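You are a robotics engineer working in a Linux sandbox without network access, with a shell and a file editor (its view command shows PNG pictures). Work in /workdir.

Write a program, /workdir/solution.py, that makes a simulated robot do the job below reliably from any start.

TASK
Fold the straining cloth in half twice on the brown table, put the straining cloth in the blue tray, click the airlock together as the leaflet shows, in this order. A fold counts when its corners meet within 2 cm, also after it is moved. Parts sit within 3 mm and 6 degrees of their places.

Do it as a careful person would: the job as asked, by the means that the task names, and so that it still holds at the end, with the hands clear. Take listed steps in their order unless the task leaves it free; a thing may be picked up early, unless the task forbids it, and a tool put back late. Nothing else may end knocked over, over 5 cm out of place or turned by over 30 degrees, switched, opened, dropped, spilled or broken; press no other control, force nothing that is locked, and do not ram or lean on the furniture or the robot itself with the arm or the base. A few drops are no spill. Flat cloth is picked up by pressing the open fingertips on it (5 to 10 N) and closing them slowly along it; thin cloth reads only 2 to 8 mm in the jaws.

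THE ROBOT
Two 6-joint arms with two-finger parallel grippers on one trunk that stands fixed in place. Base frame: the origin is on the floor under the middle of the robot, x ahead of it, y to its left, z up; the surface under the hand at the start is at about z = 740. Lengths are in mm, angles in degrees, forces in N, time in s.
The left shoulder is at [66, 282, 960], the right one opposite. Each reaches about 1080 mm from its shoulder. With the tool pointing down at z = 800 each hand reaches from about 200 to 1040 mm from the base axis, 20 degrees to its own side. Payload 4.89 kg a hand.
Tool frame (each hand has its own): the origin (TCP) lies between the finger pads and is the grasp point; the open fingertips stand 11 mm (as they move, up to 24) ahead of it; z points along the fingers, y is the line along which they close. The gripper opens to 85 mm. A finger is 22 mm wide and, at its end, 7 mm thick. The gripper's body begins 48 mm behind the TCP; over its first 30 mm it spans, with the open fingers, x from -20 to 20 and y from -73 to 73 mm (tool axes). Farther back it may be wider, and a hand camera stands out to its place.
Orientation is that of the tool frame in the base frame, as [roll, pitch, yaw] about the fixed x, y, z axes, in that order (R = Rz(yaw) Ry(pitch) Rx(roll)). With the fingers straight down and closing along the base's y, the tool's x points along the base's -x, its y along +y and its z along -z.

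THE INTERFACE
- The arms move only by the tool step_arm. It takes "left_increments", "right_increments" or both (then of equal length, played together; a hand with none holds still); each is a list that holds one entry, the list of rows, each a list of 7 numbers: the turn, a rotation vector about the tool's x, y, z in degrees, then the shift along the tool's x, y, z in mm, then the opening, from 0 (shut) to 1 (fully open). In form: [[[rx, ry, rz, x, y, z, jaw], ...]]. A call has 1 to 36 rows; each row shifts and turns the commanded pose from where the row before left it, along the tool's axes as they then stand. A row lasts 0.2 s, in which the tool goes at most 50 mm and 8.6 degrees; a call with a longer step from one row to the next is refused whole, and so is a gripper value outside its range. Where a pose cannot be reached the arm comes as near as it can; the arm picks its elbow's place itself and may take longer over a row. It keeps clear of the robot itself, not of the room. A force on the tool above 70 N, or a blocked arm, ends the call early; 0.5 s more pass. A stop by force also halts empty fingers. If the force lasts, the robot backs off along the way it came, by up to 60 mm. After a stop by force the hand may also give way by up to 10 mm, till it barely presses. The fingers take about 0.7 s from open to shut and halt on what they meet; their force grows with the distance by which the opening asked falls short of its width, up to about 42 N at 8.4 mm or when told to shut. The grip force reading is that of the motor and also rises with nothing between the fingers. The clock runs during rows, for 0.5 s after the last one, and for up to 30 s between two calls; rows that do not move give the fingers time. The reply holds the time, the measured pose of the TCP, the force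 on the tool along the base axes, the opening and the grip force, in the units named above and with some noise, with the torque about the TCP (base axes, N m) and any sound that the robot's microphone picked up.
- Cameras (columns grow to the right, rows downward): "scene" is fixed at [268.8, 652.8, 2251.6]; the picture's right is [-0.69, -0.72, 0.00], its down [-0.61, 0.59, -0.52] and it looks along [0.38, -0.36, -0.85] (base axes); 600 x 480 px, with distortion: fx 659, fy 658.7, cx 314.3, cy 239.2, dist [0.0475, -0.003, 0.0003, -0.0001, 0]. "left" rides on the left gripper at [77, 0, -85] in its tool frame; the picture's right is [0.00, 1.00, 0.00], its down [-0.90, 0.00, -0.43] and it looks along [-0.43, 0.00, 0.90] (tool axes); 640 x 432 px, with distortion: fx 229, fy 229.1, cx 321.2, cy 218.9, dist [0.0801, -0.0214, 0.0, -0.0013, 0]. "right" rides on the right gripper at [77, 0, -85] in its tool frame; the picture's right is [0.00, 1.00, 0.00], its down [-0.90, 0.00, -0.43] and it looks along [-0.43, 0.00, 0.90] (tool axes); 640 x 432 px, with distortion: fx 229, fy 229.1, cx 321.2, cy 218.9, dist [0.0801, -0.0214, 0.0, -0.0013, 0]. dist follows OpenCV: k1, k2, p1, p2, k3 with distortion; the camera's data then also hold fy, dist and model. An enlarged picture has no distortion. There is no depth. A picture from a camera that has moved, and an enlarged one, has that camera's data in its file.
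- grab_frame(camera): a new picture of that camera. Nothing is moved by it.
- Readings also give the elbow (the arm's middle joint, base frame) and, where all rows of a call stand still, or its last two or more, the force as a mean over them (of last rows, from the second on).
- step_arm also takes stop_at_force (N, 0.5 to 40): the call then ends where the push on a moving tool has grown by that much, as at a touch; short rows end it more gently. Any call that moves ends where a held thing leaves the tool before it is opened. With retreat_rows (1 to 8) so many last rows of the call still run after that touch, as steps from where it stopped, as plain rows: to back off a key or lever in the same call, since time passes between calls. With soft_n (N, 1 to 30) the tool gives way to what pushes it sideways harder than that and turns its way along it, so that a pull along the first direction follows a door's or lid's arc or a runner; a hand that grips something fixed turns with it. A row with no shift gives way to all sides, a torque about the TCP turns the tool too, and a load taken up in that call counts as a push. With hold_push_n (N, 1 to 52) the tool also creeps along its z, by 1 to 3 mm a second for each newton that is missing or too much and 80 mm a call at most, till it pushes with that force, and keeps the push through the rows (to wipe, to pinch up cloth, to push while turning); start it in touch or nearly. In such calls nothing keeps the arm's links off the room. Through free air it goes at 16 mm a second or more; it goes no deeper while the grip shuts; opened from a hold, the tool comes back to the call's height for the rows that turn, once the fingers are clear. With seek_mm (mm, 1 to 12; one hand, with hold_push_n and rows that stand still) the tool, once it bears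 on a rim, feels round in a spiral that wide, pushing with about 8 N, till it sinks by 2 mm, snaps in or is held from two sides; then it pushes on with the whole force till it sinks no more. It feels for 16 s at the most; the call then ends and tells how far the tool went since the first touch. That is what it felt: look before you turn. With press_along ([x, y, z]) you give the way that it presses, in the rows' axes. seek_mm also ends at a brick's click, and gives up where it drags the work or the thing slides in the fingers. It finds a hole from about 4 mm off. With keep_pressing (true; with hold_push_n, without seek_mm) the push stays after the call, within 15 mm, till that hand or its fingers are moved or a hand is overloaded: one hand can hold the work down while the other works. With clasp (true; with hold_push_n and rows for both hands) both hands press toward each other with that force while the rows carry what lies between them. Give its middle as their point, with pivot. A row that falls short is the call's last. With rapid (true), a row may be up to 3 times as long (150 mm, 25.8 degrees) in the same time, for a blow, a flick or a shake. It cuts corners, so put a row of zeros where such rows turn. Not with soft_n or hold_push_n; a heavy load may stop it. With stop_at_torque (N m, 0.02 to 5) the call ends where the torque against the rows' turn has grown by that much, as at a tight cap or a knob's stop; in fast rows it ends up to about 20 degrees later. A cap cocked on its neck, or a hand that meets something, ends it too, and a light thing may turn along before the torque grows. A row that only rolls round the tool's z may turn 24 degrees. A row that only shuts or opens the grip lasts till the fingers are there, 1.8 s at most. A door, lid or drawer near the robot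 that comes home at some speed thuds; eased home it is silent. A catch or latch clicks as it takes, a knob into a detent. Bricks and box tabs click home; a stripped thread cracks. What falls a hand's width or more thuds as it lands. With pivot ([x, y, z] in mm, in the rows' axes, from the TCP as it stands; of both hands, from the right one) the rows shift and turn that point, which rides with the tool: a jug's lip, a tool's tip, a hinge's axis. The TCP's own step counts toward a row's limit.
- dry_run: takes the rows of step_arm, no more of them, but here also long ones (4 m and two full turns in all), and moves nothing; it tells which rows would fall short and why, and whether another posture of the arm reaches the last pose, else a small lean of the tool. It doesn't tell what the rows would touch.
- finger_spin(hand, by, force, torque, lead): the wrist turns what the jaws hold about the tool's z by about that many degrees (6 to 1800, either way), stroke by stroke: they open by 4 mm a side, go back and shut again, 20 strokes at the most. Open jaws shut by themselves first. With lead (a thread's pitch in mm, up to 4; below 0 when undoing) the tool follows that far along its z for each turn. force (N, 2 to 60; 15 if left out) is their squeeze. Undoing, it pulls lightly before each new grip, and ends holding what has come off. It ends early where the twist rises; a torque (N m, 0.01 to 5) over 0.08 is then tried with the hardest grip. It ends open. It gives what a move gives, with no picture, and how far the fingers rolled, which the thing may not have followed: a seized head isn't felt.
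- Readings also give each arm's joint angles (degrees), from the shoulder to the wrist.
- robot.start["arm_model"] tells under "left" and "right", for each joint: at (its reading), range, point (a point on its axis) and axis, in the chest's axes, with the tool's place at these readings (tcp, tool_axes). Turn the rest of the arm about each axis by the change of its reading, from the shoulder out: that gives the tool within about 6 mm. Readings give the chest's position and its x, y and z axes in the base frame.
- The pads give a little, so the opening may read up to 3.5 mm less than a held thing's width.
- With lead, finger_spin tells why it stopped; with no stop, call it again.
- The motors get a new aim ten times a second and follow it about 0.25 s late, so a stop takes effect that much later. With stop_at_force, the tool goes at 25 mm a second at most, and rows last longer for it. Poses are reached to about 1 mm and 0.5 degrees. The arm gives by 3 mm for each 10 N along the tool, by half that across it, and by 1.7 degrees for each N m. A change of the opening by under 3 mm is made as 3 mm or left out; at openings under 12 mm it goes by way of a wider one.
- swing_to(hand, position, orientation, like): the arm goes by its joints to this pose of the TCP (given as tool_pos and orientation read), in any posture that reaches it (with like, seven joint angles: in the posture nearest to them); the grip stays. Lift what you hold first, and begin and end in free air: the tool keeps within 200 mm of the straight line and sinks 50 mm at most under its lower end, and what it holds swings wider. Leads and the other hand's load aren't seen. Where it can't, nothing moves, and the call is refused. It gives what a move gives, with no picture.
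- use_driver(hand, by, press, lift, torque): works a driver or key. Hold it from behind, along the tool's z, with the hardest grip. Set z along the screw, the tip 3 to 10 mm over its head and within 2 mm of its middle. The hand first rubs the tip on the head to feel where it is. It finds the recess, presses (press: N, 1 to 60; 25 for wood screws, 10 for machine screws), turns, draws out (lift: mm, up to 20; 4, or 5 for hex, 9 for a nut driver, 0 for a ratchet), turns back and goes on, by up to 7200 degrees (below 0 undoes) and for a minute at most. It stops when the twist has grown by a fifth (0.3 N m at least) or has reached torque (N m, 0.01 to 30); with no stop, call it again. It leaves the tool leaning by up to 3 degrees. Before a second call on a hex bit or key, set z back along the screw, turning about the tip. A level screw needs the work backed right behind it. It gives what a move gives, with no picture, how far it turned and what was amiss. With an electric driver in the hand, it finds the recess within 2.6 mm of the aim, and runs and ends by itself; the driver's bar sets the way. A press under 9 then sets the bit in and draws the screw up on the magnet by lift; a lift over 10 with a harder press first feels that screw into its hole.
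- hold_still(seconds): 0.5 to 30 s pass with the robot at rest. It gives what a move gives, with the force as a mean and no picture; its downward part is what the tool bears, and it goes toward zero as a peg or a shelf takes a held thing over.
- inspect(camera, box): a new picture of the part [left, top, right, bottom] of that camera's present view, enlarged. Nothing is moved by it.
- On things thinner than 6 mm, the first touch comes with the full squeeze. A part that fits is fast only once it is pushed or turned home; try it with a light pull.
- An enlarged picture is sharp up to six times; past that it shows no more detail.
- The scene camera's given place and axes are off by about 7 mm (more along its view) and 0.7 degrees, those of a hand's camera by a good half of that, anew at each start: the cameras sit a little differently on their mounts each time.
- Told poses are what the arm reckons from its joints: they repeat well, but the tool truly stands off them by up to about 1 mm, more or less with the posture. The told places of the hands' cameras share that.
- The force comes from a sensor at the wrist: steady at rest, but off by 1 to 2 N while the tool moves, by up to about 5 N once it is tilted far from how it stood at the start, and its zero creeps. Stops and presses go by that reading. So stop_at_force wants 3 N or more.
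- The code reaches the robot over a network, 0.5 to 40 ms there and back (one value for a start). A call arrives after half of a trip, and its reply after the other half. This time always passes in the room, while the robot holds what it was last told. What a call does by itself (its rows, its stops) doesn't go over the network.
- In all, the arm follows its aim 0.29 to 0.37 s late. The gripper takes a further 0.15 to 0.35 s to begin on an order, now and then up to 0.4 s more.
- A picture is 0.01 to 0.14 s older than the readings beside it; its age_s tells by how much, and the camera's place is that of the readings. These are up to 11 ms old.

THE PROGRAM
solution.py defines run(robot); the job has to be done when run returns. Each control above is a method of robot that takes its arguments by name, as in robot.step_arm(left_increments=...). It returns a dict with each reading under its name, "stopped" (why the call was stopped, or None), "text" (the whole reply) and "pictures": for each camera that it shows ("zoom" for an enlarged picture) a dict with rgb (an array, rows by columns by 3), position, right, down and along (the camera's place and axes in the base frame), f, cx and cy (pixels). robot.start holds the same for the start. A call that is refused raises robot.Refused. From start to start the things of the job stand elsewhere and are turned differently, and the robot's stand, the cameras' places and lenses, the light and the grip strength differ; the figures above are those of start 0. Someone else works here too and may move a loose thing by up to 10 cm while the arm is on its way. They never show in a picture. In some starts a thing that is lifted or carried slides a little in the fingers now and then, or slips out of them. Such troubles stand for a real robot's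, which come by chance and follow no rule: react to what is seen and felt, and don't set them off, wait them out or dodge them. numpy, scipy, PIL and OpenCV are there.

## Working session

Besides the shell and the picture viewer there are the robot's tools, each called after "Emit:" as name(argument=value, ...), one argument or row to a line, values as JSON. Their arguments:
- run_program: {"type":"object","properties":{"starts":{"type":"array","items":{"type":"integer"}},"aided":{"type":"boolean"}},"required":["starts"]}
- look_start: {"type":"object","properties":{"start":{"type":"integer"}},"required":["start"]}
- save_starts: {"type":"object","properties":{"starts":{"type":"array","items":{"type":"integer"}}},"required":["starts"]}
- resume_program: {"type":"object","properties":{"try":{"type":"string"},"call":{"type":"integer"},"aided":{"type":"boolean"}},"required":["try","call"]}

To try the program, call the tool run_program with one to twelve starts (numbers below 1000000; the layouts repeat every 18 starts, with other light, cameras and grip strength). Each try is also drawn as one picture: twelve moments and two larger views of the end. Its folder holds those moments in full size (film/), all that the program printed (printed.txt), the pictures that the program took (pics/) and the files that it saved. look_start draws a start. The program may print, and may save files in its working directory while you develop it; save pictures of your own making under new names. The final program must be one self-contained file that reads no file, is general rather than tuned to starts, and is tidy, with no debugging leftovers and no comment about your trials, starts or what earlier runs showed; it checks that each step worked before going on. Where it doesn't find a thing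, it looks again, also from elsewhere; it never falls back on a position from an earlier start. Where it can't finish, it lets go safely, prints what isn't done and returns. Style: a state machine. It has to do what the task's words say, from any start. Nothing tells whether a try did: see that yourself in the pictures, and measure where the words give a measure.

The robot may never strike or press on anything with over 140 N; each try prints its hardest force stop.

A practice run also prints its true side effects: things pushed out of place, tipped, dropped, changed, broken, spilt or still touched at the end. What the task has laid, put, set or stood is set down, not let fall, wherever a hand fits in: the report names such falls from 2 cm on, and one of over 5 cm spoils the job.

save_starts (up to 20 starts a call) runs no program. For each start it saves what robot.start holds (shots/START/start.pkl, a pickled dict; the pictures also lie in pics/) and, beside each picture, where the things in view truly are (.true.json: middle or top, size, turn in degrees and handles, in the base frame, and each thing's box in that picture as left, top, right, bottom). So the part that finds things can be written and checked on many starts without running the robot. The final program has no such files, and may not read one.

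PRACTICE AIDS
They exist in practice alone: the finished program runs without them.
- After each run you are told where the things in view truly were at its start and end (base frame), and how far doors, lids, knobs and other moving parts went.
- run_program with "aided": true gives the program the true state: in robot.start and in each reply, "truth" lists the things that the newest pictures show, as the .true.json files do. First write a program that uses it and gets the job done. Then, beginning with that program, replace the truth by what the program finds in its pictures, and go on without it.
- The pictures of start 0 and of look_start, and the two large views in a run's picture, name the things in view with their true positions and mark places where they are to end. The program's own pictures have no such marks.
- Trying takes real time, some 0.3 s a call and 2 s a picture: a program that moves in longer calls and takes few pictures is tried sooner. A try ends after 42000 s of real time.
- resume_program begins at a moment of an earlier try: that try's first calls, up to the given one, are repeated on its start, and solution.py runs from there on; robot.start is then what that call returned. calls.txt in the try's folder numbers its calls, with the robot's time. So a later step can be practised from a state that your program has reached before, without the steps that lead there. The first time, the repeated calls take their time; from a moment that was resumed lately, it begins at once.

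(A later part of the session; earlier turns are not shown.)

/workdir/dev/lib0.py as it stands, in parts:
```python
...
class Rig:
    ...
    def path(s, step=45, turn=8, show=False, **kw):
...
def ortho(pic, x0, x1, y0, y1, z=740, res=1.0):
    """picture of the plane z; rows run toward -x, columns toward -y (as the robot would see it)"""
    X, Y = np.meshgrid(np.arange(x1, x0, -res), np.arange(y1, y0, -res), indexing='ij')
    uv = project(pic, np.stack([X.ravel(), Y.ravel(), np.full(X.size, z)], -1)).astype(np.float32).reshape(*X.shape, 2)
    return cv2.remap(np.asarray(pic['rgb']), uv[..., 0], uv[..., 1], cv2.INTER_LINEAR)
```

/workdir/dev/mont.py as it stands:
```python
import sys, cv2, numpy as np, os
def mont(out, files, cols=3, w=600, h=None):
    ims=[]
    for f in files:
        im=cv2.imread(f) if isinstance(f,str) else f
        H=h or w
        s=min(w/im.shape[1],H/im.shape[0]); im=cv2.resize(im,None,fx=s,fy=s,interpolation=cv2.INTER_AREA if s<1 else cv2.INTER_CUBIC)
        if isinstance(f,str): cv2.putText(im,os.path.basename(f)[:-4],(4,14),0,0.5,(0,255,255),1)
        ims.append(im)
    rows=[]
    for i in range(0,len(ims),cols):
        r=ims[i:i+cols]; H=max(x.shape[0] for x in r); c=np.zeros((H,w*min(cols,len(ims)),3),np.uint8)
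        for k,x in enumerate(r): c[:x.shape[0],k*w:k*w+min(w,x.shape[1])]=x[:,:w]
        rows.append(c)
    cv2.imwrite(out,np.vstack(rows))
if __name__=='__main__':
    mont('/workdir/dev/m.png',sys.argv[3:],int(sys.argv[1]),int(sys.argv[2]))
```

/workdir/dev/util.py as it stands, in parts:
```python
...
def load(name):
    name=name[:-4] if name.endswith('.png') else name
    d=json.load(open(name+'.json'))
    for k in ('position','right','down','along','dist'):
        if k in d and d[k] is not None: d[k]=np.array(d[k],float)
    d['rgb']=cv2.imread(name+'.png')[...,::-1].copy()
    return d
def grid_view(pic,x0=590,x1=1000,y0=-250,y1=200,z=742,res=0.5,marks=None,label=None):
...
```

```bash
cd /workdir; for R in $(ls -d runs/* | tail -2); do echo $R; stat -c '%y %n' $R/solution.py $R/printed.txt $R/film.png; cut -c1-330 $R/printed.txt; done; python3 dev/mont.py 5 390 $(for R in $(ls -d runs/* | tail -2); do ls $R/c[0-9]*.png; done)
```

```text
runs/004_start2
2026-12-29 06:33:52.170731304 +0000 runs/004_start2/solution.py
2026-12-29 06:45:54.474163185 +0000 runs/004_start2/printed.txt
1970-01-01 00:00:00.000000000 +0000 runs/004_start2/film.png
t=3.7 left p=[739.8, 150.0, 899.2] o=[179.9, 0.2, 69.9] F=[-0.2, 0.5, 0.9] w=30.0 g=0.1 stop=None
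t=3.7 right p=[722.3, -150.4, 900.8] o=[-179.9, 0.1, -90.1] F=[0.2, -0.5, 0.3] w=30.4 g=0.1 stop=None
t=5.4 left p=[768.3, 36.7, 833.8] o=[-179.8, -0.3, 45.1] F=[-0.2, 0.0, 0.5] w=30.0 g=0.0 stop=None
t=5.4 right p=[740.5, -129.5, 833.3] o=[179.9, 0.0, -80.0] F=[-0.8, -0.4, -0.4] w=30.4 g=0.1 stop=None
t=6.8 left p=[768.1, 36.8, 768.0] o=[179.9, -0.1, 45.1] F=[0.3, 0.0, 0.7] w=30.0 g=0.0 stop=None
t=6.8 right p=[742.2, -129.6, 768.2] o=[179.9, 0.0, -80.0] F=[-0.1, 0.8, -0.8] w=30.4 g=0.0 stop=None
t=15.3 left p=[769.3, 36.1, 765.4] o=[179.4, -0.1, 45.1] F=[0.5, -1.4, 7.1] w=1.6 g=0.8 stop=None
t=15.3 right p=[742.8, -129.6, 765.8] o=[-179.7, 0.1, -80.0] F=[0.7, 1.3, 6.4] w=2.0 g=8.4 stop=None
t=17.9 left p=[885.2, 68.2, 1076.7] o=[150.6, -0.2, 89.9] F=[1.6, -0.2, -0.4] w=0.0 g=33.3 stop=None
t=17.9 right p=[883.9, -97.5, 1076.8] o=[-150.7, -0.3, -90.0] F=[0.7, -1.6, -1.4] w=2.0 g=8.0 stop=None
t=21.8 left p=[883.3, 128.8, 1081.5] o=[150.0, -0.1, 89.9] F=[1.9, -0.7, -0.2] w=0.0 g=33.2 stop=None
t=21.8 right p=[883.5, -158.5, 1079.7] o=[-149.7, 0.2, -89.9] F=[-0.3, 0.1, -1.4] w=2.0 g=8.0 stop=None
span 279.22728363355304
c1hang {'name': 'straining cloth', 'centre': [890.0, -127.0, 881.0], 'corners': [[903.0, -40.0, 759.0], [814.0, -72.0, 751.0], [838.0, -196.0, 1030.0], [942.0, -170.0, 836.0]], 'top_z': 1071.0, 'own_corners': [[853.0, -60.0, 742.0], [947.0, -144.0, 742.0], [838.0, -196.0, 1030.0], [820.0, -132.0, 861.0]], 'lies_open': 0.12}
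t=25.6 left p=[627.9, 124.6, 775.1] o=[149.9, -0.1, 89.9] F=[1.6, -0.3, 0.3] w=0.0 g=33.3 stop=None
t=25.6 right p=[627.7, -154.6, 776.2] o=[-149.9, -0.1, -89.9] F=[0.1, -1.6, -1.1] w=2.0 g=7.5 stop=None
c1laid {'name': 'straining cloth', 'centre': [804.0, -127.0, 752.0], 'corners': [[925.0, -51.0, 749.0], [636.0, -134.0, 764.0], [652.0, -221.0, 767.0], [942.0, -149.0, 745.0]], 'top_z': 783.0, 'own_corners': [[851.0, -59.0, 741.0], [942.0, -149.0, 745.0], [652.0, -221.0, 767.0], [793.0, -92.0, 741.0]], 'lies_open': 0.32}
t=28.8 left p=[612.7, 124.4, 880.7] o=[150.0, -0.1, 89.9] F=[1.4, -0.5, 0.1] w=30.0 g=0.1 stop=None
t=28.8 right p=[612.2, -154.9, 881.4] o=[-150.0, -0.1, -89.9] F=[0.8, -1.0, -0.8] w=30.0 g=0.1 stop=None
t=31.9 left p=[619.0, 330.8, 1049.1] o=[-179.8, 0.3, 150.2] F=[0.2, -0.1, 0.5] w=85.0 g=0.0 stop=None
t=31.9 right p=[785.3, -15.1, 1029.9] o=[179.9, 9.9, -179.9] F=[-0.9, 0.0, -1.6] w=85.0 g=0.0 stop=None
c2top {'name': 'straining cloth', 'centre': [805.0, -126.0, 751.0], 'corners': [[925.0, -51.0, 748.0], [628.0, -138.0, 742.0], [651.0, -221.0, 766.0], [942.0, -149.0, 744.0]], 'top_z': 783.0, 'own_corners': [[851.0, -59.0, 741.0], [942.0, -149.0, 744.0], [651.0, -221.0, 766.0], [793.0, -92.0, 741.0]], 'lies_open': 0.33} 348.6305
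t=35.1 left p=[800.3, 199.3, 949.6] o=[-179.6, -0.1, 89.9] F=[-0.1, 0.5, 0.6] w=29.6 g=0.1 stop=None
t=35.1 right p=[800.0, -150.7, 950.9] o=[-179.6, 0.0, -90.1] F=[-0.3, 0.5, 0.1] w=30.4 g=0.1 stop=None
t=37.4 left p=[852.1, -73.7, 833.1] o=[178.6, 5.9, 135.1] F=[0.2, 0.4, 0.4] w=29.6 g=0.0 stop=None
t=37.4 right p=[925.3, -146.1, 833.0] o=[179.8, 0.0, -44.7] F=[-0.6, 0.5, 0.3] w=30.4 g=0.0 stop=None
t=38.7 left p=[853.1, -73.7, 768.7] o=[178.6, 6.0, 135.1] F=[0.2, 0.1, 1.4] w=29.6 g=0.2 stop=None
t=38.7 right p=[925.5, -145.3, 768.1] o=[-179.9, 0.0, -44.7] F=[0.1, 0.3, -0.9] w=30.4 g=0.1 stop=None
t=47.2 left p=[853.4, -74.6, 766.7] o=[178.6, 6.1, 135.2] F=[-0.8, 0.0, 6.9] w=1.2 g=1.5 stop=None
t=47.2 right p=[925.9, -145.3, 765.2] o=[-179.9, 0.0, -44.7] F=[-1.0, 0.6, 6.7] w=2.0 g=17.5 stop=None
t=50.2 left p=[879.1, 23.6, 1047.8] o=[152.4, 3.1, 94.1] F=[1.9, -0.1, -0.1] w=0.0 g=33.4 stop=stopped in row 9 (left hand): the held thing left the tool; the commanded pose is now the measured one
t=50.2 right p=[889.6, -77.8, 1043.8] o=[-154.3, -0.1, -84.5] F=[0.0, -0.9, -0.7] w=2.0 g=17.7 stop=stopped in row 9 (left hand): the held thing left the tool; the commanded pose is now the measured one
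t=54.9 left p=[882.3, 93.8, 1080.6] o=[150.3, -0.1, 90.6] F=[1.3, -0.2, 0.1] w=0.0 g=32.8 stop=None
t=54.9 right p=[883.3, -124.7, 1080.1] o=[-150.2, -0.2, -90.0] F=[-0.3, -0.8, -1.3] w=2.0 g=17.2 stop=None
span 210.73658559292684
c4hang {'name': 'straining cloth', 'centre': [886.0, -106.0, 858.0], 'corners': [[846.0, -33.0, 741.0], [757.0, -107.0, 741.0], [954.0, -133.0, 763.0], [987.0, -81.0, 773.0]], 'top_z': 1072.0, 'own_corners': [[899.0, -119.0, 781.0], [895.0, -139.0, 1060.0], [954.0, -133.0, 763.0], [846.0, -33.0, 741.0]], 'lies_open': 0.15}
t=58.7 left p=[628.7, 92.0, 774.8] o=[149.6, 0.0, 89.7] F=[1.7, -0.5, 0.2] w=0.0 g=32.6 stop=None
t=58.7 right p=[628.6, -119.5, 774.6] o=[-149.7, 0.1, -90.0] F=[0.3, -1.1, -0.6] w=2.0 g=17.4 stop=None
c4laid {'name': 'straining cloth', 'centre': [803.0, -98.0, 754.0], 'corners': [[634.0, -99.0, 765.0], [633.0, -130.0, 766.0], [909.0, -143.0, 748.0], [933.0, -35.0, 750.0]], 'top_z': 783.0, 'own_corners': [[920.0, -130.0, 741.0], [640.0, -133.0, 755.0], [915.0, -130.0, 741.0], [806.0, -35.0, 741.0]], 'lies_open': 0.29}
t=62.0 left p=[613.7, 92.4, 881.0] o=[149.6, 0.0, 89.7] F=[1.1, -0.1, 0.2] w=30.0 g=0.0 stop=None
t=62.0 right p=[613.6, -118.9, 880.6] o=[-149.7, 0.1, -90.0] F=[-0.2, -0.6, -1.0] w=30.0 g=0.1 stop=None
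t=65.1 left p=[620.6, 329.4, 1050.2] o=[-180.0, -0.1, 150.2] F=[0.3, -0.2, 0.1] w=85.0 g=0.1 stop=None
t=65.1 right p=[785.5, -16.0, 1029.6] o=[-179.8, 10.1, 179.9] F=[-0.1, -0.3, -0.5] w=85.0 g=0.1 stop=None
c5top {'name': 'straining cloth', 'centre': [804.0, -98.0, 753.0], 'corners': [[640.0, -103.0, 760.0], [634.0, -129.0, 742.0], [910.0, -144.0, 745.0], [933.0, -34.0, 749.0]], 'top_z': 782.0, 'own_corners': [[920.0, -130.0, 741.0], [647.0, -136.0, 749.0], [915.0, -130.0, 741.0], [806.0, -35.0, 741.0]], 'lies_open': 0.29} 720.4665
runs/004_start20
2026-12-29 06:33:53.090621061 +0000 runs/004_start20/solution.py
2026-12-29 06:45:12.990531546 +0000 runs/004_start20/printed.txt
1970-01-01 00:00:00.000000000 +0000 runs/004_start20/film.png
t=3.5 left p=[739.9, 149.4, 900.0] o=[179.9, 0.2, 69.9] F=[-0.5, 1.2, -0.1] w=30.4 g=0.0 stop=None
t=3.5 right p=[721.8, -149.9, 899.7] o=[179.7, -0.1, -90.0] F=[-0.2, -0.2, 0.2] w=30.4 g=0.2 stop=None
t=5.2 left p=[769.9, 34.7, 834.2] o=[179.9, -0.3, 79.8] F=[-0.6, 0.1, 0.2] w=30.4 g=0.1 stop=None
t=5.2 right p=[746.0, -129.3, 835.1] o=[-180.0, 0.1, -121.9] F=[-0.1, 0.0, 0.3] w=30.4 g=0.0 stop=None
t=6.5 left p=[769.5, 34.5, 768.1] o=[180.0, 0.2, 80.3] F=[-0.3, -0.1, 0.9] w=30.4 g=0.4 stop=None
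t=6.5 right p=[746.0, -128.7, 767.8] o=[-180.0, 0.1, -121.8] F=[-0.4, -0.1, 0.6] w=30.4 g=0.0 stop=None
t=14.6 left p=[770.1, 34.4, 765.5] o=[179.7, 0.1, 80.3] F=[0.1, -1.1, 6.9] w=2.0 g=4.2 stop=None
t=14.6 right p=[746.2, -128.6, 765.7] o=[-180.0, 0.2, -122.3] F=[-1.3, -0.4, 6.2] w=2.3 g=5.1 stop=None
t=17.5 left p=[884.4, 66.7, 1076.9] o=[150.5, 0.1, 89.9] F=[-0.6, -0.1, -0.3] w=1.7 g=3.5 stop=None
t=17.5 right p=[881.9, -97.2, 1078.4] o=[-149.7, -0.1, -89.7] F=[-0.5, 0.7, -0.5] w=2.0 g=4.9 stop=None
t=20.9 left p=[883.7, 113.7, 1080.7] o=[150.3, -0.3, 89.9] F=[-0.6, -0.2, -0.5] w=1.7 g=3.4 stop=stopped in row 15 (left hand): the force on the tool changed by as much as was asked; the commanded pose now lies on the row's line, as far along as the tool got
t=20.9 right p=[882.3, -142.7, 1079.8] o=[-150.2, 0.3, -89.9] F=[-0.6, 0.9, -0.2] w=2.0 g=4.5 stop=stopped in row 15 (left hand): the force on the tool changed by as much as was asked; the commanded pose now lies on the row's line, as far along as the tool got
span 248.36367434411466
c1hang {'name': 'straining cloth', 'centre': [899.0, -26.0, 942.0], 'corners': [[894.0, 116.0, 935.0], [847.0, 130.0, 828.0], [902.0, -201.0, 1030.0], [915.0, -198.0, 1020.0]], 'top_z': 1083.0, 'own_corners': [[847.0, 130.0, 828.0], [925.0, -111.0, 758.0], [888.0, -183.0, 1006.0], [896.0, 99.0, 1030.0]], 'lies_open': 0.11}
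t=24.7 left p=[627.8, 108.0, 773.3] o=[149.7, 0.1, 90.0] F=[-0.4, -1.5, 0.7] w=1.7 g=4.1 stop=None
t=24.7 right p=[628.3, -140.3, 775.3] o=[-149.8, -0.4, -90.3] F=[0.4, 0.4, -0.4] w=2.0 g=4.7 stop=None
c1laid {'name': 'straining cloth', 'centre': [757.0, -25.0, 748.0], 'corners': [[876.0, 128.0, 749.0], [632.0, 98.0, 768.0], [655.0, -210.0, 742.0], [908.0, -124.0, 748.0]], 'top_z': 777.0, 'own_corners': [[859.0, 105.0, 741.0], [879.0, -127.0, 741.0], [655.0, -210.0, 742.0], [668.0, 97.0, 741.0]], 'lies_open': 0.71}
t=27.7 left p=[613.3, 107.7, 879.9] o=[149.7, 0.1, 90.0] F=[-0.8, -0.5, 0.0] w=29.7 g=0.0 stop=None
t=27.7 right p=[613.2, -140.0, 881.2] o=[-149.9, -0.3, -90.3] F=[-0.1, 0.6, -0.4] w=30.0 g=0.0 stop=None
t=30.8 left p=[619.6, 330.2, 1049.6] o=[-180.0, -0.1, 150.3] F=[0.0, -0.2, -0.4] w=85.1 g=0.2 stop=None
t=30.8 right p=[784.8, -14.6, 1029.6] o=[179.8, 9.8, 180.0] F=[-0.1, 0.3, -0.1] w=85.1 g=0.0 stop=None
c2top {'name': 'straining cloth', 'centre': [757.0, -25.0, 747.0], 'corners': [[876.0, 128.0, 749.0], [621.0, 103.0, 741.0], [655.0, -211.0, 741.0], [909.0, -123.0, 748.0]], 'top_z': 776.0, 'own_corners': [[859.0, 105.0, 741.0], [879.0, -127.0, 741.0], [655.0, -211.0, 741.0], [670.0, 95.0, 741.0]], 'lies_open': 0.72} 345.1729102
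t=34.0 left p=[800.1, 199.4, 950.0] o=[-180.0, 0.2, 89.9] F=[-0.8, 0.0, -0.3] w=30.0 g=0.1 stop=None
t=34.0 right p=[801.1, -151.3, 950.7] o=[-179.9, -0.1, -89.7] F=[-0.3, 0.1, 0.1] w=30.4 g=0.0 stop=None
t=35.5 left p=[838.6, 89.7, 833.9] o=[-179.8, -0.4, 95.1] F=[-1.1, 0.3, 0.3] w=30.0 g=0.0 stop=None
t=35.5 right p=[855.6, -114.1, 834.1] o=[179.9, 0.1, -85.3] F=[-0.6, -0.5, 0.3] w=30.4 g=0.0 stop=None
t=36.7 left p=[838.6, 88.8, 768.0] o=[179.8, -0.1, 95.0] F=[-0.1, 0.8, 0.2] w=30.0 g=0.1 stop=None
t=36.7 right p=[856.2, -115.0, 767.9] o=[-179.8, -0.2, -84.8] F=[-0.5, -0.1, 0.3] w=30.4 g=0.0 stop=None
t=49.2 left p=[838.7, 88.6, 764.7] o=[179.5, 0.2, 95.0] F=[-2.2, 0.9, 7.4] w=1.7 g=43.4 stop=None
t=49.2 right p=[856.3, -115.0, 766.3] o=[-180.0, 0.1, -85.2] F=[-1.5, -0.7, 5.9] w=2.0 g=4.4 stop=None
t=51.6 left p=[883.2, 87.7, 1077.2] o=[150.2, -0.1, 89.7] F=[-0.1, -0.4, -1.2] w=1.7 g=43.6 stop=None
t=51.6 right p=[882.2, -116.0, 1077.8] o=[-149.9, -0.2, -89.8] F=[0.1, 0.8, -0.5] w=2.0 g=4.2 stop=None
t=53.6 left p=[883.9, 105.5, 1078.4] o=[150.2, -0.1, 89.7] F=[-0.5, -1.9, 0.3] w=1.7 g=43.2 stop=stopped in row 7 (left hand): the force on the tool changed by as much as was asked; the commanded pose now lies on the row's line, as far along as the tool got
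t=53.6 right p=[882.7, -134.5, 1078.0] o=[-149.8, -0.2, -89.8] F=[-0.1, 1.1, -0.4] w=2.0 g=4.6 stop=stopped in row 7 (left hand): the force on the tool changed by as much as was asked; the commanded pose now lies on the row's line, as far along as the tool got
span 232.00668679043125
c4hang {'name': 'straining cloth', 'centre': [894.0, -14.0, 960.0], 'corners': [[911.0, 151.0, 1055.0], [872.0, 146.0, 1070.0], [896.0, -196.0, 848.0], [898.0, -197.0, 831.0]], 'top_z': 1078.0, 'own_corners': [[899.0, 154.0, 1045.0], [913.0, -115.0, 1011.0], [898.0, -197.0, 831.0], [888.0, 114.0, 799.0]], 'lies_open': 0.12}
t=57.3 left p=[627.1, 98.3, 775.1] o=[149.8, 0.2, 90.2] F=[0.4, -0.4, 0.7] w=1.7 g=43.5 stop=None
t=57.3 right p=[626.1, -130.0, 776.2] o=[-150.1, 0.1, -90.3] F=[0.1, 0.7, -0.5] w=2.0 g=3.8 stop=None
c4laid {'name': 'straining cloth', 'centre': [732.0, -13.0, 745.0], 'corners': [[650.0, 154.0, 778.0], [636.0, -160.0, 763.0], [858.0, -192.0, 741.0], [886.0, 126.0, 741.0]], 'top_z': 791.0, 'own_corners': [[650.0, 154.0, 778.0], [691.0, -109.0, 752.0], [858.0, -192.0, 741.0], [890.0, 116.0, 754.0]], 'lies_open': 0.74}
t=60.4 left p=[612.9, 98.3, 881.3] o=[149.8, 0.2, 90.2] F=[0.0, -1.2, -0.7] w=29.7 g=0.0 stop=None
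t=60.4 right p=[611.6, -130.4, 882.2] o=[-150.2, 0.1, -90.3] F=[-0.3, 0.8, -0.4] w=30.0 g=0.1 stop=None
t=63.4 left p=[619.5, 330.6, 1050.2] o=[-179.9, -0.2, 150.0] F=[0.3, 0.0, 0.2] w=84.8 g=0.0 stop=None
t=63.4 right p=[784.3, -14.4, 1030.5] o=[-179.8, 10.0, -179.7] F=[-0.5, 0.0, 0.0] w=85.1 g=0.0 stop=None
c5top {'name': 'straining cloth', 'centre': [732.0, -12.0, 743.0], 'corners': [[625.0, 162.0, 750.0], [627.0, -164.0, 749.0], [858.0, -192.0, 741.0], [886.0, 126.0, 741.0]], 'top_z': 769.0, 'own_corners': [[657.0, 169.0, 741.0], [693.0, -110.0, 747.0], [858.0, -192.0, 741.0], [890.0, 116.0, 754.0]], 'lies_open': 0.76} 678.612760
```

View /workdir/dev/m.png

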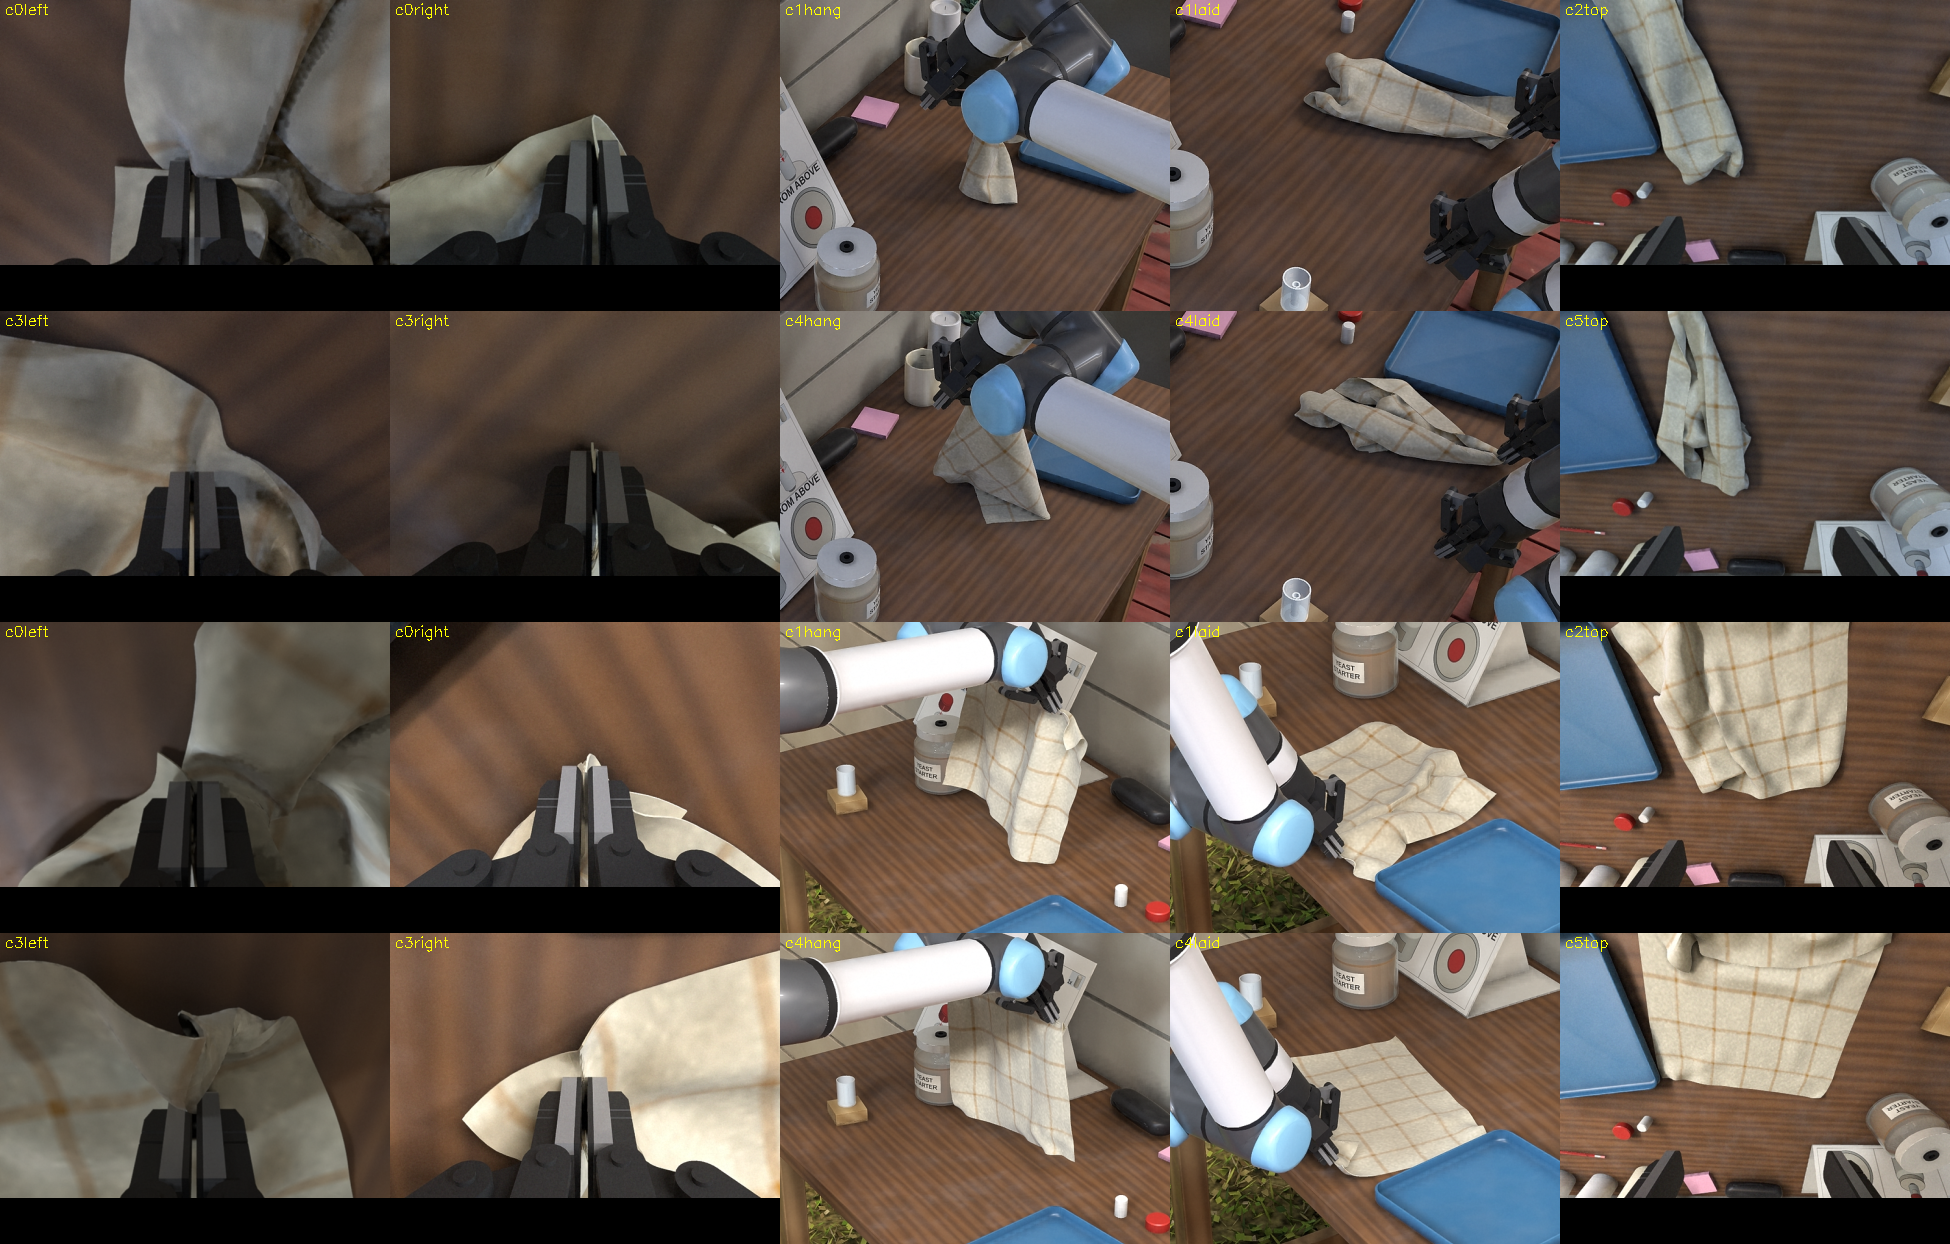

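```bash
cd /workdir; cat > dev/t1.py <<'EOF'
import sys; sys.path.insert(0,'/workdir/dev')
from util import *
import pickle
ims=[]
for f in ['runs/004_start2/c2top','runs/004_start2/c5top','runs/004_start20/c2top','runs/004_start20/c5top']:
    p=load(f); ims.append(grid_view(p,600,1000,-250,200,742,1.0))
for f in ['runs/004_start2/c2top','runs/004_start2/c5top','runs/004_start20/c2top','runs/004_start20/c5top']:
    p=load(f); o=cv2.GaussianBlur(ortho(p,600,1000,-250,200,742,1.0).astype(np.float32),(0,0),1)+4
    c=np.log(o[...,0]/o[...,2]); g=np.log(o[...,0]/o[...,1])
    ims.append(cv2.applyColorMap(np.clip(g*400+30,0,255).astype(np.uint8),cv2.COLORMAP_JET))
    print(f,[np.round(o[a,b]) for a,b in [(200,60),(200,200),(200,320),(20,200)]])
mont('dev/m.png',ims,4,450,400)
EOF
python3 dev/t1.py; cat runs/004_start20/calls.txt | head -12
```

```text
runs/004_start2/c2top [array([79., 65., 60.], dtype=float32), array([78., 63., 54.], dtype=float32), array([163., 171., 167.], dtype=float32), array([84., 71., 65.], dtype=float32)]
runs/004_start2/c5top [array([84., 69., 63.], dtype=float32), array([78., 63., 56.], dtype=float32), array([151., 160., 158.], dtype=float32), array([90., 76., 68.], dtype=float32)]
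runs/004_start20/c2top [array([95., 69., 48.], dtype=float32), array([200., 189., 166.], dtype=float32), array([117., 101.,  80.], dtype=float32), array([110.,  82.,  66.], dtype=float32)]
runs/004_start20/c5top [array([134., 104.,  78.], dtype=float32), array([220., 209., 184.], dtype=float32), array([226., 215., 190.], dtype=float32), array([118.,  88.,  70.], dtype=float32)]
1 3.5 s step_arm
2 5.2 s step_arm
3 6.5 s step_arm
4 14.6 s step_arm
5 14.6 s inspect
6 14.7 s inspect
7 17.5 s step_arm
8 20.9 s step_arm
9 21.0 s inspect
10 24.7 s step_arm
11 24.7 s inspect
12 26.2 s step_arm
```

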